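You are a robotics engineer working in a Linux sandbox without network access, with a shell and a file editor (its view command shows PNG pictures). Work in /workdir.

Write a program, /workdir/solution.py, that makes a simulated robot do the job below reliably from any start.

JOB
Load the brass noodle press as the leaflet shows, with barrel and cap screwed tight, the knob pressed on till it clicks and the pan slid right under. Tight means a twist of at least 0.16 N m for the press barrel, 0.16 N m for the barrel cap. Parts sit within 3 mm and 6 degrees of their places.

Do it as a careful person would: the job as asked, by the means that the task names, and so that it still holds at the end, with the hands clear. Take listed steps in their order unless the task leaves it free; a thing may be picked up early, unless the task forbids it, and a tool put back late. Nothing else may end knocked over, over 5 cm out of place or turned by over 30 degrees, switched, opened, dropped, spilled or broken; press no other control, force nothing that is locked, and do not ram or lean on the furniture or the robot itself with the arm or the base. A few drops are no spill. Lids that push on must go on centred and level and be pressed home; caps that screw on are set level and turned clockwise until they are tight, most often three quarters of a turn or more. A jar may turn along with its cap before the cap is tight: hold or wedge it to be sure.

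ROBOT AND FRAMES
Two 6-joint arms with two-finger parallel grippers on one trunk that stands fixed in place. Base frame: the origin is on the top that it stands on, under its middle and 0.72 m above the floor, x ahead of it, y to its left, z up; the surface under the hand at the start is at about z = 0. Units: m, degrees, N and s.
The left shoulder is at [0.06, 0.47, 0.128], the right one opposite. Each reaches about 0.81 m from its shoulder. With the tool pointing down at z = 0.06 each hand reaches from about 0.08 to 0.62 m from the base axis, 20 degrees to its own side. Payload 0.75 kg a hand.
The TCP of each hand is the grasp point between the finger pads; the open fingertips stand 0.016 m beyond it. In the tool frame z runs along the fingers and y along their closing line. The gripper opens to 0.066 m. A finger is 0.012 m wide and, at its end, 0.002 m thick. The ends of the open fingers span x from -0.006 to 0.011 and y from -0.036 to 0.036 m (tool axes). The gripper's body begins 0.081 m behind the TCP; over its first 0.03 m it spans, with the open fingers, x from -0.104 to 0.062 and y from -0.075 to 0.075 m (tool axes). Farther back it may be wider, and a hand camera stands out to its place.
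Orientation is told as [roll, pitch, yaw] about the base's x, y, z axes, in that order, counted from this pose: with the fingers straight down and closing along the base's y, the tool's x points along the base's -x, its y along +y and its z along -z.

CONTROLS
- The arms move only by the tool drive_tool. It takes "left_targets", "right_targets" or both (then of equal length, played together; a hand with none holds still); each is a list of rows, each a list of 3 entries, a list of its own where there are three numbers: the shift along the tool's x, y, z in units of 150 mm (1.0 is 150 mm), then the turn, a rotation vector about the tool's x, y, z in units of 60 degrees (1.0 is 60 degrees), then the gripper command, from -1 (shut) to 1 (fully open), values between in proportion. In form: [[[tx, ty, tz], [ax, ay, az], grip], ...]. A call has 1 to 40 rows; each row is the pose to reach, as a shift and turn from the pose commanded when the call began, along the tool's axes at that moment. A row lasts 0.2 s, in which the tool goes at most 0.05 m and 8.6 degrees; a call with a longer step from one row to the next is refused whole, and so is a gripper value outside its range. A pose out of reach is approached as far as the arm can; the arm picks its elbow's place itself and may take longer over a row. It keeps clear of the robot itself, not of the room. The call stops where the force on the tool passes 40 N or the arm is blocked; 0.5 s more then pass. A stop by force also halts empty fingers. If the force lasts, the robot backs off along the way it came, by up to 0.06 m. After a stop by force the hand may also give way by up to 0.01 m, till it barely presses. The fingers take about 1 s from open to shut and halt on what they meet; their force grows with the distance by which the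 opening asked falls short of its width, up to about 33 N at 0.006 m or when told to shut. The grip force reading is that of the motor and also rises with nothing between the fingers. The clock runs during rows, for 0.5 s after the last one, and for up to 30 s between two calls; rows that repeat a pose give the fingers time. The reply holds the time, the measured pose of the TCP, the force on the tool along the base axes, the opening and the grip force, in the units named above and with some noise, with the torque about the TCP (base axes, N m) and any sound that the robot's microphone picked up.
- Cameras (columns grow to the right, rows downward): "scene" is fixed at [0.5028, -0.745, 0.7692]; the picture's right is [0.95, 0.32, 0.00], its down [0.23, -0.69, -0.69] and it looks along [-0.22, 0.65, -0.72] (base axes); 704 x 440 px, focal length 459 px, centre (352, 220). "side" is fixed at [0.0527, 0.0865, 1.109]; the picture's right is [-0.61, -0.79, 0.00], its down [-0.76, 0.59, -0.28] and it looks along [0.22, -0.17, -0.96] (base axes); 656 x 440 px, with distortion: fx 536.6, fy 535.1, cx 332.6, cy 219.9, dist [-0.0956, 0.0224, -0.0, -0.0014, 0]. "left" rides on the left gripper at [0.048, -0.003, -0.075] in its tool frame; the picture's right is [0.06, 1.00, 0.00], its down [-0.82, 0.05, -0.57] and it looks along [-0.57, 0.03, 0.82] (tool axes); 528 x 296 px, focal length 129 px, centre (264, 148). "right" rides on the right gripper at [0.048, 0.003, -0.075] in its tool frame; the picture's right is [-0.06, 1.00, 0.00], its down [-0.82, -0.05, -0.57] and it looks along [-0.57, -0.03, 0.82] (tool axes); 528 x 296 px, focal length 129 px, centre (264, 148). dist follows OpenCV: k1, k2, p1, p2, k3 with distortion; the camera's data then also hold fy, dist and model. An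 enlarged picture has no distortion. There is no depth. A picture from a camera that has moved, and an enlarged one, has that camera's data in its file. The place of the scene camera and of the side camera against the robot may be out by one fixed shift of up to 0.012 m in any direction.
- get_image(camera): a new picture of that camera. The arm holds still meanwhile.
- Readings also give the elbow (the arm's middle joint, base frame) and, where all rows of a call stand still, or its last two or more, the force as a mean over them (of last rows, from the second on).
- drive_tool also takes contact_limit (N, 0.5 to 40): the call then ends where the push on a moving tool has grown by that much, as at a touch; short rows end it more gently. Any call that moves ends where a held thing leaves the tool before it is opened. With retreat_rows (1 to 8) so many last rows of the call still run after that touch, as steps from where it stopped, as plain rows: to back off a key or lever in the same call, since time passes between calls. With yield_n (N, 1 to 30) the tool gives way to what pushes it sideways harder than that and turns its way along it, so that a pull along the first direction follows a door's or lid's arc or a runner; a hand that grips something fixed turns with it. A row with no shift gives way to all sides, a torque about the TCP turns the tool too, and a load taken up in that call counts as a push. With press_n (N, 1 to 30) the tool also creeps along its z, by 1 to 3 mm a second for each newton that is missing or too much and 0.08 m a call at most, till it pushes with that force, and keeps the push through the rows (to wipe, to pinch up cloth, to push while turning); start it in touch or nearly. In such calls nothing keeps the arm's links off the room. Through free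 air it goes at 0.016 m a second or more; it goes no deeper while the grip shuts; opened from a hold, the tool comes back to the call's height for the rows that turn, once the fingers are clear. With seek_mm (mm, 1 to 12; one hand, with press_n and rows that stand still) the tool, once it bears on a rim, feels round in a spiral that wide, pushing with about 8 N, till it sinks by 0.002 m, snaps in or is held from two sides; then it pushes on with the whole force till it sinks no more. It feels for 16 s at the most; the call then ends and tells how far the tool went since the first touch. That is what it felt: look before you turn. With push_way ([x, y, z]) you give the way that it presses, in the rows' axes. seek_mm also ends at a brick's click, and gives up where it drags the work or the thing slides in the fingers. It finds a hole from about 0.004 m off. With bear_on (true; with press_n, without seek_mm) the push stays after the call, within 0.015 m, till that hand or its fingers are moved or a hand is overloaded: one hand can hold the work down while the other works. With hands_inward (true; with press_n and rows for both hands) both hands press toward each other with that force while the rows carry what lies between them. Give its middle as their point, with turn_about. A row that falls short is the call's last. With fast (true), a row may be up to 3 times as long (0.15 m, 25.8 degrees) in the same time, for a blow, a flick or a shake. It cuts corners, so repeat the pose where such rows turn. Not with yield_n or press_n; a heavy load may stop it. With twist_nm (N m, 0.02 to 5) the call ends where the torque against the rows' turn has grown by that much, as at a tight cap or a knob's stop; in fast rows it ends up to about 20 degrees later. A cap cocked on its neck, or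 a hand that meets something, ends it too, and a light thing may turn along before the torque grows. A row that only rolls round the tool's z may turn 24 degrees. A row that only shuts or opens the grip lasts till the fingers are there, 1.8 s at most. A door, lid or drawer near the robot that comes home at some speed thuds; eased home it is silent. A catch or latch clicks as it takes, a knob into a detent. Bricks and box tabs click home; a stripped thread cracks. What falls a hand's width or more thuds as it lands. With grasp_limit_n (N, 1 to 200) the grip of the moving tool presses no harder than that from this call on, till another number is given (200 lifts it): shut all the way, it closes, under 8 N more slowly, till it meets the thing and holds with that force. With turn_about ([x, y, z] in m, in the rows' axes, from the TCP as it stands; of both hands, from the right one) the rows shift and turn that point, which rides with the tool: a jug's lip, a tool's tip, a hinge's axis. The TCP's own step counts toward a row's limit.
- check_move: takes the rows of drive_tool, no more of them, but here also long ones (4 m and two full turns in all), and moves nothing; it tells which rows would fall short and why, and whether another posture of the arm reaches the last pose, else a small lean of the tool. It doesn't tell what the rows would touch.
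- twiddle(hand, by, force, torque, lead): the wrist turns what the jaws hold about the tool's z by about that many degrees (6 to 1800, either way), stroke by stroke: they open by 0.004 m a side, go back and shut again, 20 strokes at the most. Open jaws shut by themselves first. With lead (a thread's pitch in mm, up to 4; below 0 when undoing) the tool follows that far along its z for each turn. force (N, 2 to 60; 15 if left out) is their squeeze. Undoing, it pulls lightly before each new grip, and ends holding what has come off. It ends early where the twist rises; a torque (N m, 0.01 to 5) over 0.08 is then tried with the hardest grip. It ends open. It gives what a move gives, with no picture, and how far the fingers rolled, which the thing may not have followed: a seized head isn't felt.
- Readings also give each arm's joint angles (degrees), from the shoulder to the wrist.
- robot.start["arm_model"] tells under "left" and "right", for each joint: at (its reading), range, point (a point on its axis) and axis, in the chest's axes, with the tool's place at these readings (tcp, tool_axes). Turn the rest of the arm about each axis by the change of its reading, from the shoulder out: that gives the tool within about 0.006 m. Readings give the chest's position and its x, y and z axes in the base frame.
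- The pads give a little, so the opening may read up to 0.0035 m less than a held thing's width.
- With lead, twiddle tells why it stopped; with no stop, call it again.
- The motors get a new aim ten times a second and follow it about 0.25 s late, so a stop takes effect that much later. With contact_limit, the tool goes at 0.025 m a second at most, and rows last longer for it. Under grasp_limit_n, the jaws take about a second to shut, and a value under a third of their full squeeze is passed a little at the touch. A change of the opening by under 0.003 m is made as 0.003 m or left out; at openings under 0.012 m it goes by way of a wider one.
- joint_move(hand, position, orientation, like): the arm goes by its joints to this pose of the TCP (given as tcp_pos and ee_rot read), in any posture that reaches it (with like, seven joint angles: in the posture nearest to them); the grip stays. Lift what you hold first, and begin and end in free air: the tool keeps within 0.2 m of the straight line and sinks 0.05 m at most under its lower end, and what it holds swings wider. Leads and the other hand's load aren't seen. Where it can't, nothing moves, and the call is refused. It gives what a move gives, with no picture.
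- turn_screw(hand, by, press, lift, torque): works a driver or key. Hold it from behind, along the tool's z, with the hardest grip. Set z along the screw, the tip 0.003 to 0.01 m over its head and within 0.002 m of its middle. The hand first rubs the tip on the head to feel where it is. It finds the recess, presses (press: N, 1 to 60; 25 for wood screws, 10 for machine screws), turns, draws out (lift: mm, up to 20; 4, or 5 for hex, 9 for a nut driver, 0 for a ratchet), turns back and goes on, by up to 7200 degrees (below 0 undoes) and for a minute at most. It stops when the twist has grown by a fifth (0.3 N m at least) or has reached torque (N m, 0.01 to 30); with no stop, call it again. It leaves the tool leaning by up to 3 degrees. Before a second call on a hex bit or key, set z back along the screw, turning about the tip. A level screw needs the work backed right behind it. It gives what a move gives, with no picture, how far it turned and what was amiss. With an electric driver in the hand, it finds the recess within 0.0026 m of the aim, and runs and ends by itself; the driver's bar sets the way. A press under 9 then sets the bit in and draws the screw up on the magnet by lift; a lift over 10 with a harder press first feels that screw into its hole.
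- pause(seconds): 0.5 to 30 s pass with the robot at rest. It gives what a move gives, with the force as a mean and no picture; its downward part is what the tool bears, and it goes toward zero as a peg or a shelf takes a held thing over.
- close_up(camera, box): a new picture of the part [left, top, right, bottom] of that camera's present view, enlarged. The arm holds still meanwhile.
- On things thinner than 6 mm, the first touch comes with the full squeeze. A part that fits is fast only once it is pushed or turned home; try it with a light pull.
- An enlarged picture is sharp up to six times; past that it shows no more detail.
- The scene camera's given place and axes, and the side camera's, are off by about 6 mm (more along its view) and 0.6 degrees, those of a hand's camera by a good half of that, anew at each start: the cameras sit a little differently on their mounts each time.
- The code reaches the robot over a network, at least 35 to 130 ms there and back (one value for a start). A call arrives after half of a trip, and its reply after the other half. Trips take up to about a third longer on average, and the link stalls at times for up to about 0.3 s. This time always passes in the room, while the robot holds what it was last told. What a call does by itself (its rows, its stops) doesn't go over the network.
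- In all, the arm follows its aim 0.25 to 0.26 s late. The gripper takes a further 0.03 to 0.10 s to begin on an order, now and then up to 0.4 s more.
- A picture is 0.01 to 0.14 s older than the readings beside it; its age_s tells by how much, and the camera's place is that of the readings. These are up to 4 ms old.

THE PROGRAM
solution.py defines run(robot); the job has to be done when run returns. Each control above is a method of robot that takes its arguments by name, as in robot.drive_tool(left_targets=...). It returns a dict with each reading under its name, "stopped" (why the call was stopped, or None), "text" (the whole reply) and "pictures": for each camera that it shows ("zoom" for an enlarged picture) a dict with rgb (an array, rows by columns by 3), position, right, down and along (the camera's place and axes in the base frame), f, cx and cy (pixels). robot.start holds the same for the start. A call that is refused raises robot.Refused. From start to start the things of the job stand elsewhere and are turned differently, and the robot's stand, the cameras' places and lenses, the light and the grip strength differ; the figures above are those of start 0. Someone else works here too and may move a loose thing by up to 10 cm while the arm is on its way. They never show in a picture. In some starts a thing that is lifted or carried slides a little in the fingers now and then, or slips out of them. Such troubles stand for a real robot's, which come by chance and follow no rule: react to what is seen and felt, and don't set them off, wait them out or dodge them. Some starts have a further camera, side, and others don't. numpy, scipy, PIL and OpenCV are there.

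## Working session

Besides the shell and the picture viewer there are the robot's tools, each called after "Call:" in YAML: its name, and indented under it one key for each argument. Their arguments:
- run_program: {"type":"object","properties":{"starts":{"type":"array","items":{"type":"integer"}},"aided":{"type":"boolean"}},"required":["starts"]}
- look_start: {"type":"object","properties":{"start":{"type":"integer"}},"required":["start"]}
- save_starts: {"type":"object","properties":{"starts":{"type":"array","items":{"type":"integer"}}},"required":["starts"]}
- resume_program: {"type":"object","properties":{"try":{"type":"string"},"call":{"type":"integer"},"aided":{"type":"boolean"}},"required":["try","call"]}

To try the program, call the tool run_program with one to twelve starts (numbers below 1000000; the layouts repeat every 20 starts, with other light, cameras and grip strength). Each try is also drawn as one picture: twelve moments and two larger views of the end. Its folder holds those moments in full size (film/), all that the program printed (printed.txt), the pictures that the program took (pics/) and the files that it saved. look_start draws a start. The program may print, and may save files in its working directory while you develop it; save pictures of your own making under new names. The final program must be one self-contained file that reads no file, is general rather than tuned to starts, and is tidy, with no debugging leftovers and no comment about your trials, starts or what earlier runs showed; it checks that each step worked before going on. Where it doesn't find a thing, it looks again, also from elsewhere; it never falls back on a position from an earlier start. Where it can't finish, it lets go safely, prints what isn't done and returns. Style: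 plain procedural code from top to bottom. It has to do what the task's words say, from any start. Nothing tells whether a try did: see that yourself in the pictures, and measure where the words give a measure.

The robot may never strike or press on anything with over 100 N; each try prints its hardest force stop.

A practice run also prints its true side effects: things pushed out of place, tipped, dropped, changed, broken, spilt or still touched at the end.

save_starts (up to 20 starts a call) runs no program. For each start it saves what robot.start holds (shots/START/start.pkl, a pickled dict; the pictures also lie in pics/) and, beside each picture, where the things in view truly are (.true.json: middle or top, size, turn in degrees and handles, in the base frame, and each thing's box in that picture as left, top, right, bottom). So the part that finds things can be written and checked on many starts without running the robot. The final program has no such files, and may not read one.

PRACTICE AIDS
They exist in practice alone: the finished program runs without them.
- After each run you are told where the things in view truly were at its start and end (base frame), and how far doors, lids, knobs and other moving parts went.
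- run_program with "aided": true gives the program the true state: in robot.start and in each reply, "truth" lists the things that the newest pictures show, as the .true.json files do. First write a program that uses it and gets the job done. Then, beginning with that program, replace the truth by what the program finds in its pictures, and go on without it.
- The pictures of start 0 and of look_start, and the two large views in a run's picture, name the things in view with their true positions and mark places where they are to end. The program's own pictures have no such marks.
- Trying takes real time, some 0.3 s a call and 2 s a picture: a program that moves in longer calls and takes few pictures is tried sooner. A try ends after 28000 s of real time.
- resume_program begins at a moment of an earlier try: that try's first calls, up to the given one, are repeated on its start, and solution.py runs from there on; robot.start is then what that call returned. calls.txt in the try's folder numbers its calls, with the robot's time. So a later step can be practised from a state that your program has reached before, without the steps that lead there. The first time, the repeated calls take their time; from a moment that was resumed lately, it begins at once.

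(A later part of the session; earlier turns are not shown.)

```bash
cd /workdir; cat src/9_job.py; cat dev/swing.py; cat dev/whole.py
```

```text
# ---------------------------------------------------------------- fitting parts together

# Heights of a part's foot over the table: where it must be centred, where it comes to rest, where it ends.
HEIGHTS = {"die cup": (0.097, 0.09, 0.09), "dough": (0.107, 0.0932, 0.0932), "barrel": (0.099, 0.096, 0.09),
           "piston": (0.17, 0.138, 0.138), "cap": (0.17, 0.1668, 0.1608), "knob": (0.226, 0.2156, 0.2134)}
ROD_TIP, CAP_HOLE, CAP_TOP, PITCH = 0.088, 0.0115, 0.0164, 0.002


def press_so_far(world):
    """The stand and the parts fitted to it, as one body in the stand's frame."""
    things, into = world["things"], inv(world["things"]["stand"])
    return join(SHAPES["stand"], *[moved(SHAPES[name], into @ things[name]) for name in world["fitted"]])


def views_of_work(world, arm, points, alone=False):
    """Views of points at the press, each camera set right by the press's outline. The hand's own comes first."""
    stand, press, other = world["things"]["stand"], press_so_far(world), other_arm(world, arm)
    others, views = bodies(world, ["stand", *world["fitted"]]), [look(world, arm, points)]
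    if not alone:
        views += [] if is_parked(other) else [look(world, other, points)]
        views += [look_fixed(world, camera, points) for camera in world["cameras"]]
    for view in views:
        found = fit([view], press, stand, [0.002] * 3 + [0.006] * 3, 0.003, others, shift(*np.mean(points, 0)))
        view["sure"] = found["score"] > 0.35 and found["score"] * found["count"] > 13
        view["error"] = stand @ inv(found["pose"]) if view["sure"] else np.eye(4)
        view["pose"] = view["error"] @ view["pose"]
        view["covers"] = [(body, view["error"] @ pose) for body, pose in view["covers"]]
    return views[:1] + [view for view in views[1:] if view["sure"]]


def hand_error(world, arm, name):
    """Where the hand truly is against where its joints tell, as seen on a part at the press."""
    return views_of_work(world, arm, corners(name, world["things"][name], 0.04), alone=True)[0]["error"]


def aim(world, arm, pose):
    """Looks at the held part and the press together; returns the tool pose that would give the part a pose."""
    name, held = arm["held"]
    points = np.concatenate([corners(name, true_tool(arm) @ held, 0.01), corners(name, pose, 0.025)])
    own, *rest = views_of_work(world, arm, points)
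    error = own["error"]
    fit_load(world, arm, [own, *rest] if own["sure"] else [own], error @ true_tool(arm))
    if rest and not own["sure"]:
        told = true_tool(arm) @ arm["held"][1]
        found = fit(rest, load_shape(arm), told, [0.004, 0.004, 0.002] + [0.01] * 3, 0.005, bodies(world, [name]))
        error = found["pose"] @ inv(told) if found["score"] > 0.35 else error
    return inv(error) @ tool_for(arm, pose, error @ true_tool(arm))


def lowered(world, arm, height):
    """The world as it will be once the arm has brought the held part's foot down to a height."""
    tool = raised(true_tool(arm), height - (true_tool(arm) @ arm["held"][1])[Z, 3])
    return dict(world, arms={**world["arms"], arm["hand"]: dict(arm, read=joints_for(arm, tool) - arm["offsets"])})


def watch(world, arm):
    """Gives the other hand's camera a side view of the place for the held part, where it can have one."""
    watcher, (gate, rest, _) = other_arm(world, arm), HEIGHTS[arm["held"][0]]
    try:
        place = viewpoint(lowered(world, arm, rest), watcher, on_axis(world, gate)[:3, 3], 0.26, tilt=49 * DEG)
        travel(world, watcher, place)
    except Setback:
        park(world, watcher)


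def enter(world, arm, gate, depth, short):
    """Centres the held part over a gate and lowers it by depth beyond; it may stay short of that by so much.

    The last tries aim a little off, in the direction that the hand's camera judges worst.
    """
    name, ahead = arm["held"][0], unit(np.cross(true_tool(arm)[:3, Y], [0, 0, 1]))
    for nudge in (0, 0, 0.0012, -0.0012):
        place = shift(*nudge * ahead) @ gate
        goal = aim(world, arm, place)
        go_straight(arm, raised(goal, 0.012), 0.008)
        creep(arm, raised(goal, 0.006), arm["held"][1][:3, 3], step=0.003)
        goal = aim(world, arm, place)
        creep(arm, raised(goal, -depth), arm["held"][1][:3, 3], depth)
        goal = aim(world, arm, place)
        reached = inv(goal @ arm["held"][1]) @ true_tool(arm) @ arm["held"][1]
        if reached[Z, 3] < short - depth and lean_of(reached) < 8 * DEG:
            return
        go_straight(arm, raised(goal, 0.02), 0.008)
    raise Setback(f"the {name} does not go into its place")


def on_axis(world, height):
    return raised(world["things"]["stand"], height)


def rod_tip(world):
    return shift(*apply(world["things"]["piston"], [0, 0, ROD_TIP]))


def nearest_arm(world):
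    return min(world["arms"].values(), key=lambda arm: norm(arm["shoulder"] - world["things"]["stand"][:3, 3]))


def inspect(world, arm, name, guesses):
    """Measures where a part at the press is, favouring the first guess, and tells whether it shows."""
    views = views_of_work(world, arm, corners(name, guesses[0], 0.025))
    spread = [0.003, 0.003, 0.0005, 0.003, 0.003, 0.03] if name == "pan" else [0.003, 0.003, 0.004, 0.06, 0.06, 0.03]
    fits = [fit(views, SHAPES[name], pose, spread, 0.004, bodies(world, [name])) for pose in guesses]
    found = max(fits, key=lambda entry: entry["score"] + 0.08 * (entry is fits[0]))
    if found["score"] > 0.35:
        world["things"][name] = right_way_round(views, name, found["pose"])
    return found["score"] > 0.35


def place_at_press(world, name):
    """A part's foot in the stand's frame."""
    return (inv(world["things"]["stand"]) @ world["things"][name])[:3, 3]


def is_seated(world, name, highest):
    """Tells whether a part stands on the press's axis, at most so high."""
    place = place_at_press(world, name)
    return (norm(place[:2]) < 0.0035 and HEIGHTS[name][2] - 0.004 < place[Z] < highest
            and lean_of(world["things"][name]) < 6 * DEG)


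def check_seat(world, arm, name, height, play):
    shows = inspect(world, arm, name, [on_axis(world, height), world["things"][name]])
    if not shows or not is_seated(world, name, height + play):
        raise Setback(f"the {name} does not seem to sit in its place")


def put_in(world, name):
    """Brings a part to the press, lowers it into its place and lets go."""
    gate, rest, _ = HEIGHTS[name]
    if is_seated(world, name, rest + 0.004):
        return
    top = {"barrel": HEIGHTS["piston"][1], "cap": HEIGHTS["knob"][0]}.get(name, gate)
    arm = fetch(world, name, [on_axis(world, rest), on_axis(world, top + 0.022)])
    watch(world, arm)
    if name == "barrel":
        enter(world, arm, on_axis(world, top - 0.008), 0.008, 0.005)
    if name == "cap":
        enter(world, arm, raised(rod_tip(world), -CAP_HOLE), 0.012, 0.006)
    if name in ("dough", "piston"):
        enter(world, arm, on_axis(world, gate), gate - rest - 0.002, 0.003)
    else:
        enter(world, arm, on_axis(world, gate), gate - rest + 0.002, 0.006 if name == "die cup" else 0.004)
    let_go(world, arm)
    check_seat(world, arm, name, rest, 0.004)


def screw(world, name):
    """Turns a part that rests on its thread clockwise, stroke by stroke, until it is tight."""
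    _, rest, end = HEIGHTS[name]
    axis, arm = world["things"]["stand"][:3, 3], nearest_arm(world)
    bearing = np.arctan2(*(axis - arm["shoulder"])[[Y, X]])
    top, grip = 2 * middle_of(name)[Z], {"barrel": 0.054, "cap": 0.007}[name]
    park(world, other_arm(world, arm))
    arm["asked"] = OPEN
    travel(world, arm, hand_pose(*axis[:2], rest + top + 0.03, bearing, 15 * DEG))
    back = inv(hand_error(world, arm, name))
    go_straight(arm, back @ hand_pose(*axis[:2], rest + grip + 0.01, bearing), 0.01)
    twist, firm, turned = 0.0, 0.0, 0.0
    for stroke in range(7):
        roll(arm, -160 * DEG - arm["command"][5])
        height = max(rest - 0.0017 * stroke, end) + grip
        goal = back @ hand_pose(*axis[:2], height, heading_of(true_tool(arm) @ DOWN))
        go_straight(arm, raised(goal, 0.007), 0.01)
        creep(arm, goal, np.zeros(3), step=0.003)
        set_grip(arm, 0)
        while arm["command"][5] < 150 * DEG and twist < 0.45 and firm < 40 * DEG:
            step = 15 * DEG if twist < 0.18 else 3 * DEG
            twist, turned = roll(arm, step), turned + step
            firm = firm + step if twist > 0.27 else 0.0
        set_grip(arm, OPEN)
        if twist >= 0.45 or firm >= 40 * DEG:
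            break
    roll(arm, -arm["command"][5])
    go_straight(arm, back @ hand_pose(*axis[:2], rest + top + 0.04, bearing, 15 * DEG), 0.01)
    if twist < 0.27:
        raise Setback(f"the {name} does not get tight")
    if turned < 0.85 * (rest - end) / PITCH * 2 * np.pi:
        check_seat(world, arm, name, end, 0.0025)
    world["things"][name] = on_axis(world, end)


def hold_rod(world, arm):
    """Grips the piston's rod with the fingers lying on the cap, so that a push on the rod spares the dough."""
    cap, later = world["things"]["cap"], lowered(world, other_arm(world, arm), HEIGHTS["knob"][2])
    choices = hand_pose(0, 0, CAP_TOP + 0.009, SPINS, np.array([[-75], [-67.5], [75]]) * DEG) @ shift(*-PAD)
    later["things"] = {name: pose for name, pose in world["things"].items() if name != "piston"}
    tool = cap @ best_grip(later, arm, "cap", [cap, raised(cap, 0.005)], choices)
    arm["asked"] = open_width("piston")
    travel(world, arm, raised(tool @ shift(0, 0, -0.07), 0.005))
    for distance in (0.03, 0):
        back = inv(hand_error(world, arm, "cap"))
        close_in(arm, raised(back @ tool @ shift(0, 0, -distance), 0.003))
    go_straight(arm, raised(back @ tool, -0.009), 0.005, free=False)
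    set_grip(arm, 0)
    if abs(arm["opening"] + 0.001 - GRIPS["piston"][1]) > 0.003:
        raise Setback("the fingers missed the rod")


def sight_rod(world, arm):
    """Measures how the rod leans in the cap's hole."""
    upright, hole = world["things"]["piston"], raised(world["things"]["cap"], CAP_TOP)
    views = views_of_work(world, arm, corners("piston", upright, 0.02))
    spread = [0.0005, 0.0005, 0.001, 0.02, 0.02, 0.01]
    found = fit(views, SHAPES["piston"], upright, spread, 0.003, bodies(world, ["piston"]), hole)
    if found["score"] > 0.35:
        world["things"]["piston"] = found["pose"]


def leave_rod(arm):
    relax(arm)
    set_grip(arm, open_width("piston"))
    go_straight(arm, raised(true_tool(arm), 0.005), 0.005, free=False)
    go_straight(arm, true_tool(arm) @ shift(0, 0, -0.06), 0.012)


def press_knob(world, name):
    """Sets the knob on the rod and presses it until it clicks, while the other hand holds the rod."""
    gate, rest, end = HEIGHTS[name]
    world["things"]["piston"] = on_axis(world, HEIGHTS["piston"][2])
    arm = fetch(world, name, [on_axis(world, end), on_axis(world, gate + 0.022)])
    holder = other_arm(world, arm)
    hold_rod(world, holder)
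    sight_rod(world, holder)
    enter(world, arm, rod_tip(world), gate - rest, 0.004)
    begin, sunk = true_tool(arm), 0.0
    for force in range(14, 64, 4):
        reply = push(arm, joints_for(arm, raised(begin, -sunk)), np.array([0, 0, -force]))
        sunk = (begin - true_tool(arm))[Z, 3]
        if any(sound in str(reply.get("heard")) for sound in ("snap", "click")):
            break
        if force == 62 or reply["stopped"] or sunk > 0.01:
            raise Setback("the knob did not click")
    relax(arm)
    release(world, arm)
    world["things"][name] = raised(rod_tip(world), end - gate)
    world["fitted"].add(name)
    go_straight(arm, raised(true_tool(arm), 0.035), 0.01)
    leave_rod(holder)
    park(world, holder)


# The pan's x in the stand's frame: where the hand may let go to take a new grip, and last the back stop.
PAN_STOPS = [-0.0597, -0.0517, -0.0277, -0.0037]


def pan_track(world, first=-np.inf, last=PAN_STOPS[-1]):
    """Poses of the pan from in front of the stand up to the back stop, or a stretch of them.

    The track swerves where the robot's pole is in the way.
    """
    stand, rim = world["things"]["stand"], skin("pan", 0.004)
    rim = rim[rim[:, Z] > 0.036] * [1, 1, 0.5]
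    track, side, yaw = [], 0, 0
    for x in np.arange(PAN_STOPS[-1], max(first - 0.006, -0.15), -0.008):
        sides, yaws = np.mgrid[side - 10:side + 11, yaw - 6:yaw + 7].reshape(2, -1)
        poses = stand @ shift(x, sides * MM, 0.014) @ turn(Z, yaws * DEG)
        legs = distance_to(apply(poses, rim), "stand", stand).min(1)
        pole = distance_to(apply(poses, rim), "pole foot", np.eye(4)).min(1)
        cost = np.maximum(1 - legs / 0.003, 0) ** 2 + np.maximum(1 - pole / 0.012, 0) ** 2
        k = np.argmin(cost + 0.002 * abs(sides - side + 8 * np.tan(yaw * DEG)) + 0.004 * abs(yaws - yaw))
        track, side, yaw = [poses[k]] * int(x < last + 0.001) + track, sides[k], yaws[k]
        if distance_to(apply(raised(poses[k], 0.045), rim), "stand", stand).min() > 0.009:
            break
    return track


def guide(world, arm, track):
    """Leads the held pan through poses as far as it will go.

    Returns the true joint angles at the beginning and at each pose that it has reached.
    """
    error, trail = aim(world, arm, track[0]) @ arm["held"][1] @ inv(track[0]), [true_joints(arm)]
    for pose in track:
        for _ in range(5):
            make_up(arm, error @ pose @ inv(arm["held"][1]))
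            off = (inv(error @ pose) @ true_tool(arm) @ arm["held"][1])[:3, 3]
            if (off[X] > -0.002 and abs(off[Y]) < 0.002) or norm(arm["force"]) > 18:
                break
        if off[X] < -0.004 or norm(arm["force"]) > 18:
            relax(arm)
            break
        trail.append(true_joints(arm))
    return trail


def enter_pan(world):
    """Carries the pan to the stand and brings its front half in between the legs. Returns the arm."""
    *track, last = pan_track(world, last=PAN_STOPS[0])
    track = [raised(pose, 0.01) for pose in [*track, last]] + [raised(last, 0.002)]
    arm = fetch(world, "pan", [*track[::-1], raised(track[0], 0.025)])
    close_in(arm, raised(aim(world, arm, track[0]), 0.008))
    for side in (0, -0.004, 0.004):
        trial = [pose @ shift(0, side * ramp(k, len(track) - 2, 3), 0) for k, pose in enumerate(track)]
        close_in(arm, aim(world, arm, trial[0]))
        trail = guide(world, arm, trial)
        if len(trail) >= len(trial):
            return arm
        follow(arm, trail[::-1], 0.01, free=False)
    raise Setback("the pan jams between the legs")


def take_handle(world, track):
    """Grips the handle of the pan that lies in the stand, in a way that suits the track ahead. Returns the arm."""
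    choices = np.array([shift(-along, 0, 0.004) @ grips("pan") for along in (0, 0.01, 0.02)])
    way = [*track[::-1], raised(track[0], 0.05)]
    arm = min(world["arms"].values(), key=lambda arm: effort(world, arm, "pan", way, choices).min())
    park(world, other_arm(world, arm))
    reach_round(world, arm, "pan", best_grip(world, arm, "pan", way, choices))
    grasp(world, arm, "pan")
    return arm


def pan_is_in(world, pose):
    """Tells whether a pan at this pose is in between the legs."""
    x, y, z = (inv(world["things"]["stand"]) @ pose)[:3, 3]
    return PAN_STOPS[0] - 0.015 < x < 0.02 and abs(y) < 0.015 and 0.008 < z < 0.03


def on_plate(world, pose):
    """The pose of a pan that has come down on the stand's plate."""
    return raised(levelled(pose), 0.014 - pose[Z, 3])


def push_home(arm, way):
    """Lets the held pan settle flat on the plate, takes it again and pushes it lightly against the back stop."""
    relax(arm)
    set_grip(arm, open_width("pan"))
    set_grip(arm, 0)
    push(arm, true_joints(arm), 3 * way)
    relax(arm)


def slide_pan(world, name):
    """Slides the pan under the press, right up to the back stop."""
    seat = world["things"]["stand"] @ shift(PAN_STOPS[-1], 0, 0.014)
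    arm, x = None, place_at_press(world, name)[X]
    if not pan_is_in(world, world["things"][name]):
        arm, x = enter_pan(world), PAN_STOPS[0]
    for stop in [stop for stop in PAN_STOPS[1:-1] if stop > x + 0.005] + PAN_STOPS[-1:]:
        track, x = pan_track(world, min(x, stop), stop), stop
        if arm is not None and not np.isfinite(effort(world, arm, name, track, holds(arm)).min()):
            let_go(world, arm)
        if arm is None or arm["held"] is None:
            arm = take_handle(world, track)
        guide(world, arm, track)
    go_straight(arm, raised(aim(world, arm, seat), 0.008), 0.008, free=False)
    creep(arm, raised(aim(world, arm, seat), -0.002), arm["held"][1][:3, 3], 0.002)
    push_home(arm, seat[:3, X])
    let_go(world, arm)
    shows = inspect(world, arm, name, [on_plate(world, world["things"][name]), seat])
    x, y, _ = place_at_press(world, name)
    if not shows or np.hypot(min(x - PAN_STOPS[-1], 0), y) > 0.0022:
        raise Setback("the pan does not seem to be right under the press")


# ---------------------------------------------------------------- the job

def back_off(world, arm):
    """Brings a hand into free air. It lets go of a pan that is between the legs."""
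    if arm["held"] and arm["held"][0] == "pan" and pan_is_in(world, true_tool(arm) @ arm["held"][1]):
        release(world, arm)
    if arm["held"]:
        lift(world, arm)
    else:
        set_grip(arm, max(arm["asked"], arm["opening"] + 0.025))
        go_straight(arm, raised(true_tool(arm), 0.01) @ shift(0, 0, -0.045), 0.01, free=False)
    reset_command(arm)


def clear_hands(world):
    """After a setback, frees the hands, puts down what they hold and parks them."""
    for arm in world["arms"].values():
        if has_lost(arm):
            name, pose = arm["held"]
            world["things"][name], arm["held"] = true_tool(arm) @ pose, None
    busy = [arm for arm in world["arms"].values() if arm["held"] or not is_parked(arm)]
    for arm in busy:
        relax(arm)
    for arm in sorted(busy, key=lambda arm: arm["held"] is None):
        back_off(world, arm)
    for arm in sorted(busy, key=lambda arm: arm["held"] is not None):
        if arm["held"]:
            put_aside(world, arm)
        park(world, arm)


def find_again(world, name):
    """Finds out where a part is now: at the press if it was there last, else anywhere."""
    last, guesses = world["things"].get(name), []
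    if last is not None and name == "pan" and pan_is_in(world, last):
        guesses = [on_plate(world, last)]
    if last is not None and name != "pan" and norm(place_at_press(world, name)[:2]) < 0.015:
        gate, rest, end = HEIGHTS[name]
        guesses = [on_axis(world, height) for height in (rest, end, gate)]
    arm = nearest_arm(world)
    for heading in (0, 45, -45) if guesses else ():
        travel(world, arm, viewpoint(world, arm, apply(guesses[0], middle_of(name)), 0.19, heading * DEG, 42 * DEG))
        if inspect(world, arm, name, guesses):
            return
    park(world, arm)
    if last is not None:
        world["tried"].append(last)
    survey(world, [name], fallen=True)
    if name not in world["things"]:
        raise Setback(f"the {name} is nowhere to be seen")


STEPS = [("die cup", [put_in]), ("dough", [put_in]), ("barrel", [put_in, screw]), ("piston", [put_in]),
         ("cap", [put_in, screw]), ("knob", [press_knob]), ("pan", [slide_pan])]


def fit_part(world, name, actions):
    """Does one step of the leaflet, trying again after setbacks. From the second on, it shuns the grip that failed."""
    world["tried"], world["shunned"] = [], []
    for attempt in range(10):
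        try:
            if attempt > 0:
                clear_hands(world)
            if name not in world["fitted"]:
                if attempt > 0 or name not in world["things"]:
                    find_again(world, name)
                for action in actions:
                    action(world, name)
            world["fitted"].add(name)
            return
        except (Setback, world["robot"].Refused) as trouble:
            print(f"Setback: {trouble}.")
            if attempt > 0:
                world["shunned"] += world["last_grip"]
    raise Setback(f"the {name} could not be fitted")


def run(robot):
    world = new_world(robot)
    try:
        get_bearings(world)
        survey(world, ["leaflet", "colander", "barrel", "cap", "die cup", "knob", "saucer", "dough", "pan", "piston"])
        for name, actions in STEPS:
            fit_part(world, name, actions)
        park_both(world)
        print("The press is loaded.")
        return
    except (Setback, robot.Refused) as trouble:
        print(f"Stopping: {trouble}. Not fitted:", ", ".join(name for name in PARTS if name not in world["fitted"]))
    for _ in range(3):
        try:
            return clear_hands(world)
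        except (Setback, robot.Refused) as trouble:
            print(f"The hands are not clear: {trouble}.")

# practice only: lays the piston down once, and lets barrel and piston swing in the fingers
_rng=np.random.default_rng(); _did=set()
_plan3=plan
def plan(world,name,way):
    if name=='piston' and 'lay' not in _did and lean_of(world['things'][name])<0.3:
        _did.add('lay'); first=efforts(world,name,lifting(world['things'][name])); P=rest_places(world,name,100.5)
        C=[first+efforts(world,name,lifting(p)) for p in P]; ok=[k for k in range(len(P)) if C[k].min()<min(c.min() for c in C)+1.5]
        if ok:
            k=_rng.choice(ok); which,kind=np.unravel_index(np.argmin(C[k]),C[k].shape); say('LAY',P[k][:3,3],TILTS[kind]/DEG)
            return list(world['arms'].values())[which],kind,P[k]
    return _plan3(world,name,way)
_carry=carry
def carry(world,arm,way):
    name,pose=arm['held']; st=[s.name for s in _tb.extract_stack(limit=3)]
    if name in('barrel','piston') and name not in _did and 'put_down' not in st:
        _did.add(name)
        if name=='piston' and _rng.random()<0.6:
            go_straight(arm,raised(true_tool(arm),0.05)); set_grip(arm,0,1); set_grip(arm,0); say('LOOSENED',name)
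        else:
            a=_rng.choice([-1,1])*_rng.uniform(12,35); say('FAKE SWING',name,'%.0f'%a)
            arm['held']=name,shift(*PAD)@turn(Y,a*DEG)@shift(*-PAD)@pose
    return _carry(world,arm,way)
# ---- whole-run harness
import builtins as _bi, collections as _col, traceback as _tb
_NAMES={"die cup":"die cup","dough":"pandan dough","barrel":"press barrel","piston":"piston","cap":"barrel cap","knob":"push knob","pan":"catch pan"}
_ring=_col.deque(maxlen=10)
_fit2=fit
def fit(views,body,pose,spread,reach,others=(),pivot=None):
    f=_fit2(views,body,pose,spread,reach,others,pivot)
    name=[n for n in SHAPES if SHAPES[n] is body]
    _ring.append((views[:3],body,f['pose'],others,'%d_%s_%02d'%(_state['calls'],name[0] if name else 'work',100*f['score'])))
    return f
def _dump():
    for views,body,pose,others,tag in list(_ring):
        if 'work' in tag and len(views)==1 and len(body['faces'])>600 and _ring[-1][4]!=tag and not tag.startswith(str(_state['calls']-2)): continue
        for v in views: snap(v,[(body,pose)],tag,others)
    _ring.clear()
def print(*a,**k):
    _bi.print(*a,**k)
    if 'file' not in k:
        say('PRINT',*a)
        if 'loaded' not in str(a): _dump()
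def _truth(name):
    t=_state['truth'].get(_NAMES[name]); return t and (t['centre'],t.get('tilt'),t.get('yaw'))
_fit_part=fit_part
def fit_part(world,name,actions):
    if name in world['fitted']: return
    _world[0]=world; _tag[0]=_TAG
    say('=====',name,'cpu %.0f'%_time.process_time())
    _fit_part(world,name,actions)
    say('DONE',name,'truth',_truth(name)); checkpoint(world,name)
_inspect=inspect
def inspect(world,arm,name,guesses):
    r=_inspect(world,arm,name,guesses); say('INSPECT',name,r,place_at_press(world,name)*1000,'%.1f'%(lean_of(world['things'][name])/DEG),'truth',_truth(name)); return r
_grasp=grasp
def grasp(world,arm,name):
    P=world['things'][name]; m=middle_of(name) if name!='pan' else [-0.024,0,0.02]
    try: _grasp(world,arm,name)
    finally: say('GRASP',name,arm['hand'],'opening %.1f'%(arm['opening']*1000),'est',(inv(world['things']['stand'])@P@shift(*m))[:3,3]*1000,'truth',_truth(name),'tilt %.0f'%(lean_of(true_tool(arm)@DOWN)/DEG))
_roll=roll; _tw=[]
def roll(arm,angle):
    t=_roll(arm,angle)
    if arm['asked']==0: _tw.append((angle,t))
    elif _tw: say('  stroke %.0f deg, twist max %.2f last'%(sum(a for a,_ in _tw)/DEG,max(t for _,t in _tw)),np.array([t for _,t in _tw[-5:]])); _tw.clear()
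    return t
_push=push
def push(arm,joints,force):
    r=_push(arm,joints,force); say('  push',force,'read',r[arm['hand']+'_ft_force'],r.get('heard'),'z %.1f'%(true_tool(arm)[2,3]*1000)); return r
_survey=survey; _gb=get_bearings; _nw=new_world
def survey(world,names,**k):
    if _RESUME and len(names)>5: return
    _tag[0]=0; _survey(world,names,**k); _tag[0]=_TAG
    say('SURVEY',{n:(np.round(apply(world['things'][n],middle_of(n))*1000).tolist(),round(lean_of(world['things'][n])/DEG)) if n in world['things'] else None for n in names},'stand',world['things']['stand'][:2,3]*1000)
    if len(names)>5: checkpoint(world,'survey')
def get_bearings(world):
    if not _RESUME: _gb(world); checkpoint(world,'bearings')
def new_world(robot):
    return restore(robot,_RESUME) if _RESUME else _nw(robot)
_RESUME=None; _TAG=1
_run=run
def run(robot):
    try: _run(_Robot(robot))
    except Exception:
        say(_tb.format_exc()); _dump(); raise
    say('END cpu %.0f'%_time.process_time())
_vow=views_of_work; _last_views=[None]
def views_of_work(world,arm,*a,**k):
    v=_vow(world,arm,*a,**k); _last_views[0]=v; return v
_aim=aim
def aim(world,arm,pose):
    r=_aim(world,arm,pose); name=arm['held'][0]; S=world['things']['stand']
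    P=inv(S)@_last_views[0][0]['error']@true_tool(arm)@arm['held'][1]
    t=_state['truth'].get(_NAMES[name]); ax=np.array([round((S[0,3]-0.03)/0.05)*0.05+0.03,round(S[1,3]/0.05)*0.05,0])
    m=middle_of(name) if name!='pan' else [-0.024,0,0.02]
    c=np.array(t['centre'])-ax if t else np.zeros(3)
    say('AIM',name,'views',len(_last_views[0]),'est',apply(P,m)*1000,'%.1f'%(lean_of(P)/DEG),'true',c*1000,t and t.get('tilt'),'rod',(np.array(_state['truth']['piston']['centre'])-ax)*1000 if name in('knob','cap') else '')
    return r
_sr=sight_rod
def sight_rod(world,arm):
    _sr(world,arm); say('ROD tip',(inv(world['things']['stand'])@rod_tip(world))[:3,3]*1000,'lean %.1f'%(lean_of(world['things']['piston'])/DEG),'truth',_truth('piston'))
_watch=watch
def watch(world,arm):
    _watch(world,arm); o=other_arm(world,arm); say('WATCH',o['hand'],'parked' if is_parked(o) else 'tilt %.0f'%(lean_of(true_tool(o)@DOWN)/DEG),(inv(world['things']['stand'])@true_tool(o))[:3,3]*1000)
_hs=has_swung
def has_swung(world,arm):
    name,before=arm['held']; t=_tag[0]; _tag[0]=0; S=[]
    global fit
    f0=fit
    def fit(*a,**k):
        f=f0(*a,**k); S.append(f['score']); return f
    try: r=_hs(world,arm)
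    finally: fit=f0; _tag[0]=t
    say('SWUNG',name,r,'by %.0f'%(to_vector(arm['held'][1]@inv(before))[4]/DEG),'lean %.0f'%(lean_of(true_tool(arm)@arm['held'][1])/DEG),np.array(S),'truth',_truth(name)); return r
_rel=release
def release(world,arm):
    n=arm['held'][0]; f=arm['force'].copy(); _rel(world,arm); say('RELEASE',n,f,arm['force'])
```

```bash
cd /workdir; cat src/1_geom.py src/4_arm.py
```

```text
"""Loads the brass noodle press in the leaflet's order: die cup, dough, barrel,
piston, cap, knob, pan.

Everything is found by fitting the outlines of small 3D models to the pictures.
The stand is fixed to the table, so its outline also tells where each hand
truly is. Poses are 4 x 4 matrices in the base frame; lengths are in metres
(model shapes in millimetres) and angles in radians.
"""
from functools import lru_cache

import cv2
import numpy as np
from scipy.optimize import least_squares
from scipy.spatial.transform import Rotation

MM = 0.001
DEG = np.pi / 180
X, Y, Z = range(3)
SPINS = np.arange(0, 360, 15) * DEG


# ---------------------------------------------------------------- poses

def norm(v):
    return np.linalg.norm(v, axis=-1)


def unit(v):
    return v / np.maximum(norm(v), 1e-12)[..., None]


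def ramp(value, zero, one):
    return np.clip((value - zero) / (one - zero), 0, 1)


def shift(x, y, z):
    x, y, z = np.broadcast_arrays(x, y, z)
    pose = np.tile(np.eye(4), x.shape + (1, 1))
    pose[..., :3, 3] = np.stack([x, y, z], -1)
    return pose


def turn(axis, angle):
    i, j = (axis + 1) % 3, (axis + 2) % 3
    pose = np.tile(np.eye(4), np.shape(angle) + (1, 1))
    pose[..., i, i] = pose[..., j, j] = np.cos(angle)
    pose[..., j, i] = np.sin(angle)
    pose[..., i, j] = -np.sin(angle)
    return pose


def from_vector(vector):
    """The pose made of a shift and a rotation vector."""
    pose = shift(*vector[:3])
    pose[:3, :3] = Rotation.from_rotvec(vector[3:]).as_matrix()
    return pose


def to_vector(pose):
    return np.r_[pose[:3, 3], Rotation.from_matrix(pose[:3, :3]).as_rotvec()]


def inv(pose):
    return np.linalg.inv(pose)


def apply(pose, points):
    points = np.asarray(points, float)
    if pose.ndim == 2:
        return points @ pose[:3, :3].T + pose[:3, 3]
    return points @ np.swapaxes(pose[..., :3, :3], -1, -2) + pose[..., None, :3, 3]


def lean_of(pose):
    """The angle between a pose's z axis and the vertical."""
    return np.arccos(np.clip(pose[..., 2, 2], -1, 1))


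def heading_of(pose):
    return np.arctan2(pose[..., 1, 0], pose[..., 0, 0])


def levelled(pose):
    """The pose stood upright by the shortest turn about its origin."""
    axis = np.cross(pose[:3, Z], [0, 0, 1.0])
    out = from_vector(np.r_[0, 0, 0, unit(axis) * lean_of(pose)]) @ pose
    out[:3, 3] = pose[:3, 3]
    return out


def raised(pose, height):
    return shift(0, 0, height) @ pose


DOWN = turn(Y, np.pi)


def hand_pose(x, y, z, heading=0.0, tilt=0.0):
    """Fingers down, then swung by tilt toward the heading."""
    return shift(x, y, z) @ turn(Z, heading) @ turn(Y, -tilt) @ DOWN


# ---------------------------------------------------------------- arms

SIDE = {"left": 1, "right": -1}
UPPER_ARM, FOREARM, HAND_LENGTH, ELBOW_KINK = 0.30594, 0.3, 0.1998, np.arctan2(0.06, 0.3)
LOWEST = np.array([-150, -90, 17, -150, 14, -170]) * DEG
HIGHEST = np.array([150, 62, 160, 150, 122, 170]) * DEG
FRICTION = np.array([0.16, 0.8, 0.5, 0.12, 0.24, 0.13]) * DEG
STIFFNESS = np.array([43, 265, 227, 10, 37, 10.4])
OPEN = 0.066
PAD = np.array([0.0027, 0, 0.009])


class Setback(Exception):
    """A step did not go as planned."""


def links(arm, joints):
    """The frames of forearm (at the elbow) and tool."""
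    swing, shoulder, elbow, twist, bend, roll = np.moveaxis(joints, -1, 0)
    forearm = (shift(*arm["shoulder"]) @ turn(Z, swing) @ turn(Y, shoulder + ELBOW_KINK)
               @ shift(0, 0, UPPER_ARM) @ turn(Y, elbow - ELBOW_KINK))
    return forearm, (forearm @ shift(0, 0, FOREARM) @ turn(Z, twist) @ turn(Y, bend)
                     @ turn(Z, roll) @ shift(0, 0, HAND_LENGTH))


def tool_at(arm, joints):
    return links(arm, joints)[1]


def joints_for(arm, tool):
    """The joint angles that give a tool pose; beyond reach, those of the stretched arm."""
    wrist = tool[..., :3, 3] - tool[..., :3, Z] * HAND_LENGTH - arm["shoulder"]
    swing = np.arctan2(wrist[..., Y], wrist[..., X])
    elbow = np.arccos(np.clip((norm(wrist) ** 2 - UPPER_ARM ** 2 - FOREARM ** 2) / (2 * UPPER_ARM * FOREARM), -1, 1))
    shoulder = (np.arctan2(norm(wrist[..., :2]), wrist[..., Z])
                - np.arctan2(FOREARM * np.sin(elbow), UPPER_ARM + FOREARM * np.cos(elbow)))
    rest = turn(Y, -shoulder - elbow) @ turn(Z, -swing) @ tool
    return np.stack([swing, shoulder - ELBOW_KINK, elbow + ELBOW_KINK, np.arctan2(rest[..., 1, 2], rest[..., 0, 2]),
                     lean_of(rest), np.arctan2(rest[..., 2, 1], -rest[..., 2, 0])], -1)


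def slack(arm, joints):
    """How far the joints stay from the ends of their useful ranges; below 0 is out of reach."""
    read = joints - arm["offsets"]
    margin = np.minimum(read - LOWEST, HIGHEST - read)
    margin[..., 2] = np.minimum(margin[..., 2], joints[..., 2] - LOWEST[2])
    return margin.min(-1)


def read_pose(reply, hand):
    angles = Rotation.from_euler("xyz", reply[hand + "_ee_rot"], degrees=True)
    return from_vector(np.r_[reply[hand + "_tcp_pos"], angles.as_rotvec()]) @ DOWN


def new_arm(robot, hand):
    start = robot.start
    shoulder = np.add(start["arm_model"][hand]["point"][1], start["chest position"])
    picture = start["pictures"][hand]
    arm = dict(robot=robot, hand=hand, shoulder=shoulder, offsets=np.zeros(6), mount=np.eye(4),
               camera=inv(read_pose(start, hand)) @ told_pose(picture), cast=colour_cast(picture),
               sightings=[], tips=None, way=np.zeros(6), drift=np.zeros(6), asked=OPEN, held=None, gripped=0.0,
               command=None)
    take_readings(arm, start)
    return arm


def take_readings(arm, reply):
    arm["read"] = joints_for(arm, read_pose(reply, arm["hand"]))
    arm["opening"], arm["force"] = reply[arm["hand"] + "_grip_width"], np.array(reply[arm["hand"] + "_ft_force"])


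def true_joints(arm):
    return arm["read"] + arm["offsets"]


def true_tool(arm):
    return tool_at(arm, true_joints(arm))


def lead(arm, joints, way):
    """How far the command must lie beyond the joints, against gravity and friction."""
    forearm = -0.46 * DEG * np.sin(joints[1] + joints[2])
    sag = np.array([0, forearm - 1.25 * DEG * np.sin(joints[1] + ELBOW_KINK), forearm, 0, 0, 0])
    return sag + arm["drift"] + FRICTION * way


def guess_command(arm):
    """After a call that set the command by itself, takes it to be what holds the arm here."""
    arm["way"] = np.zeros(6)
    arm["command"] = arm["read"] + lead(arm, arm["read"], arm["way"])


def reset_command(arm):
    """In free air, gives the arm a known command at the place where it is."""
    arm["drift"] = np.zeros(6)
    guess_command(arm)
    pose = tool_at(arm, arm["command"])
    angles = Rotation.from_matrix((pose @ DOWN)[:3, :3]).as_euler("xyz", degrees=True)
    take_readings(arm, arm["robot"].joint_move(hand=arm["hand"], position=pose[:3, 3].tolist(),
                                               orientation=angles.tolist()))


def has_lost(arm):
    return arm["held"] is not None and arm["opening"] < 0.6 * arm["gripped"]


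def drive(arm, commands, **options):
    """Plays commanded joint angles, one row each, and returns the last reply."""
    for first in range(0, len(commands), 40):
        rows, part = [], commands[first:first + 40]
        for pose in inv(tool_at(arm, arm["command"])) @ tool_at(arm, np.array(part)):
            vector = to_vector(pose)
            rows.append([(vector[:3] / 0.15).tolist(), (vector[3:] / (60 * DEG)).tolist(),
                         float(2 * arm["asked"] / OPEN - 1)])
        reply = arm["robot"].drive_tool(**{arm["hand"] + "_targets": rows}, **options)
        take_readings(arm, reply)
        arm["command"] = part[-1]
        # To keep clear of itself the robot cuts commands short; the joints then lag with no force to show for it.
        lag = abs(arm["command"] - arm["read"] - lead(arm, arm["read"], 0))[1:3].max()
        if reply["stopped"] or (norm(arm["force"]) < 9 and (lag > 2 * DEG or "out of reach" in reply["text"])):
            guess_command(arm)
        if reply["stopped"]:
            break
    if has_lost(arm):
        raise Setback(f"the {arm['held'][0]} slipped out of the fingers")
    return reply


def steps_between(arm, first, last, stride):
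    """Joint angles from first (left out) to last, with the tool moving by stride at most."""
    count = 1
    while True:
        path = first + np.linspace(0, 1, count + 1)[:, None] * (last - first)
        poses = tool_at(arm, path)
        moves = np.array([to_vector(step) for step in inv(poses[:-1]) @ poses[1:]])
        excess = max(norm(moves[:, :3]).max() / stride, norm(moves[:, 3:]).max() / (7.5 * DEG))
        if excess <= 1:
            return list(path[1:])
        count = max(count + 1, int(count * excess))


def follow(arm, path, stride=0.04, free=True, **options):
    """Moves through true joint angles. In free air it also learns how the joints trail."""
    commands, before, begin = [arm["command"]], arm["read"], arm["read"]
    for joints in np.array(path) - arm["offsets"]:
        moving = abs(joints - before) > 0.02 * DEG
        arm["way"] = np.where(moving, np.sign(joints - before), 0.5 * arm["way"])
        command = joints + lead(arm, joints, arm["way"])
        taut = before + lead(arm, before, arm["way"])
        if norm(joints - before) > 3 * DEG and norm(taut - commands[-1]) > 0.7 * DEG:
            commands += steps_between(arm, commands[-1], taut, 0.04)
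        commands += steps_between(arm, commands[-1], command, stride if len(commands) > 1 else max(stride, 0.025))
        before = joints
    reply = drive(arm, commands[1:], **options)
    if reply["stopped"] and free:
        raise Setback(f"the {arm['hand']} arm was stopped: {reply['stopped']}")
    short = np.where(moving, joints - arm["read"], 0)
    if free and abs(short).max() > 2 * DEG and norm(arm["force"]) < 9:
        guess_command(arm)
        reply = follow(arm, [path[-1]], stride, False)
    elif free:
        arm["drift"] = np.clip(arm["drift"] + 0.4 * short, -0.8 * DEG, 0.8 * DEG)
    return reply


def straight(arm, goal, begin=None):
    """True joint angles along the straight line from the tool's pose to the goal."""
    begin = true_tool(arm) if begin is None else begin
    vector = to_vector(inv(begin) @ goal)
    count = int(max(norm(vector[:3]) / 0.015, norm(vector[3:]) / (5 * DEG))) + 1
    return joints_for(arm, np.array([begin @ from_vector(vector * (k + 1) / count) for k in range(count)]))


def go_straight(arm, goal, stride=0.025, **options):
    return follow(arm, straight(arm, goal), stride, **options)


def steer(arm, move, point):
    """Shifts the command for a point of the tool. The wrist, which sticks least, makes the level part."""
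    joints, tool = true_joints(arm), true_tool(arm)
    wrist = apply(tool, [0, 0, -HAND_LENGTH])
    lever = apply(tool, point) - wrist
    swing = np.array([-move[Y], move[X], 0]) / lever[Z]
    swung = shift(*wrist) @ from_vector(np.r_[0, 0, move[Z] - np.cross(swing, lever)[Z], swing]) @ shift(*-wrist) @ tool
    step, before = joints_for(arm, swung) - joints, arm["way"]
    arm["way"] = np.where((abs(step) > 0.1 * DEG) & [0, 1, 1, 0, 0, 0] & (move[Z] < 0), np.sign(step), before)
    return drive(arm, [arm["command"] + step + 0.6 * FRICTION * (arm["way"] - before)])


def creep(arm, goal, point, gate=0.0, step=0.002, give=0.006):
    """Lowers a point of the tool in short steps to where the goal has it. Returns the height left.

    The point is kept on the goal's vertical, the more strictly the nearer it comes to the
    gate's height over the goal. The descent ends where the tool, bearing on something, falls
    behind by about give.
    """
    target, behind, waits = apply(goal, point), 0.0, 0
    while True:
        off = apply(true_tool(arm), point) - target
        if off[Z] < 0.0007 or behind > give * np.interp(arm["force"][Z], (4, 7, 18), (3, 1, 0)):
            return off[Z]
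        astray = norm(off[:2]) > 0.0008 + 0.3 * abs(off[Z] - gate) and off[Z] > gate - 0.002 and waits < 4
        waits = waits + 1 if astray else 0
        down = 0.0 if astray else min(max(step, 0.3 * abs(off[Z] - gate)), 3 * step, max(off[Z], 0.0012))
        gain = 0.4 + 0.5 * ramp(norm(off[:2]), 0.0007, 0.002) if off[Z] > gate - 0.002 else 0.3
        if steer(arm, np.r_[-gain * off[:2], -down], point)["stopped"]:
            raise Setback(f"the {arm['hand']} hand ran into something")
        behind = max(behind + down - (off[Z] + target[Z] - apply(true_tool(arm), point)[Z]), -0.002)


def make_up(arm, goal):
    """Adds to the command most of what the joints fall short of a pose."""
    short = joints_for(arm, goal) - true_joints(arm)
    drive(arm, steps_between(arm, arm["command"], arm["command"] + 0.75 * short, 0.02))


def close_in(arm, goal):
    """Goes to a pose in free air, as exactly as the joints allow."""
    go_straight(arm, goal, 0.012)
    for _ in range(4):
        if norm(true_tool(arm)[:3, 3] - goal[:3, 3]) > 0.0015:
            make_up(arm, goal)


def push(arm, joints, force):
    """Sets the command so far beyond true joint angles that the pads, if held there, push with a force."""
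    pads = apply(tool_at(arm, joints + 1e-4 * np.eye(7, 6)), [PAD])[:, 0]
    command = joints - arm["offsets"] + lead(arm, joints, 0) + (pads[:6] - pads[6]) / 1e-4 @ force / STIFFNESS
    arm["way"] = np.zeros(6)
    return drive(arm, steps_between(arm, arm["command"], command, 0.02) + [command])


def relax(arm):
    """Takes back whatever the arm is pushing with."""
    push(arm, true_joints(arm), np.zeros(3))


def roll(arm, angle):
    """Turns the last joint alone. Returns the twist that it then bears."""
    count = int(abs(angle) / (20 * DEG)) + 1
    reply = drive(arm, [arm["command"] + np.eye(6)[5] * angle * (k + 1) / count for k in range(count)])
    if reply["stopped"]:
        raise Setback(f"the {arm['hand']} wrist was stopped: {reply['stopped']}")
    return 0.5 * (reply[arm["hand"] + "_moment"][Z] + STIFFNESS[5] * (arm["command"] - arm["read"])[5])


def set_grip(arm, opening, force=200):
    """Opens or shuts the fingers with the arm at rest."""
    arm["asked"] = float(np.clip(opening, 0, OPEN))
    return drive(arm, [arm["command"]] * 2, grasp_limit_n=force)
```

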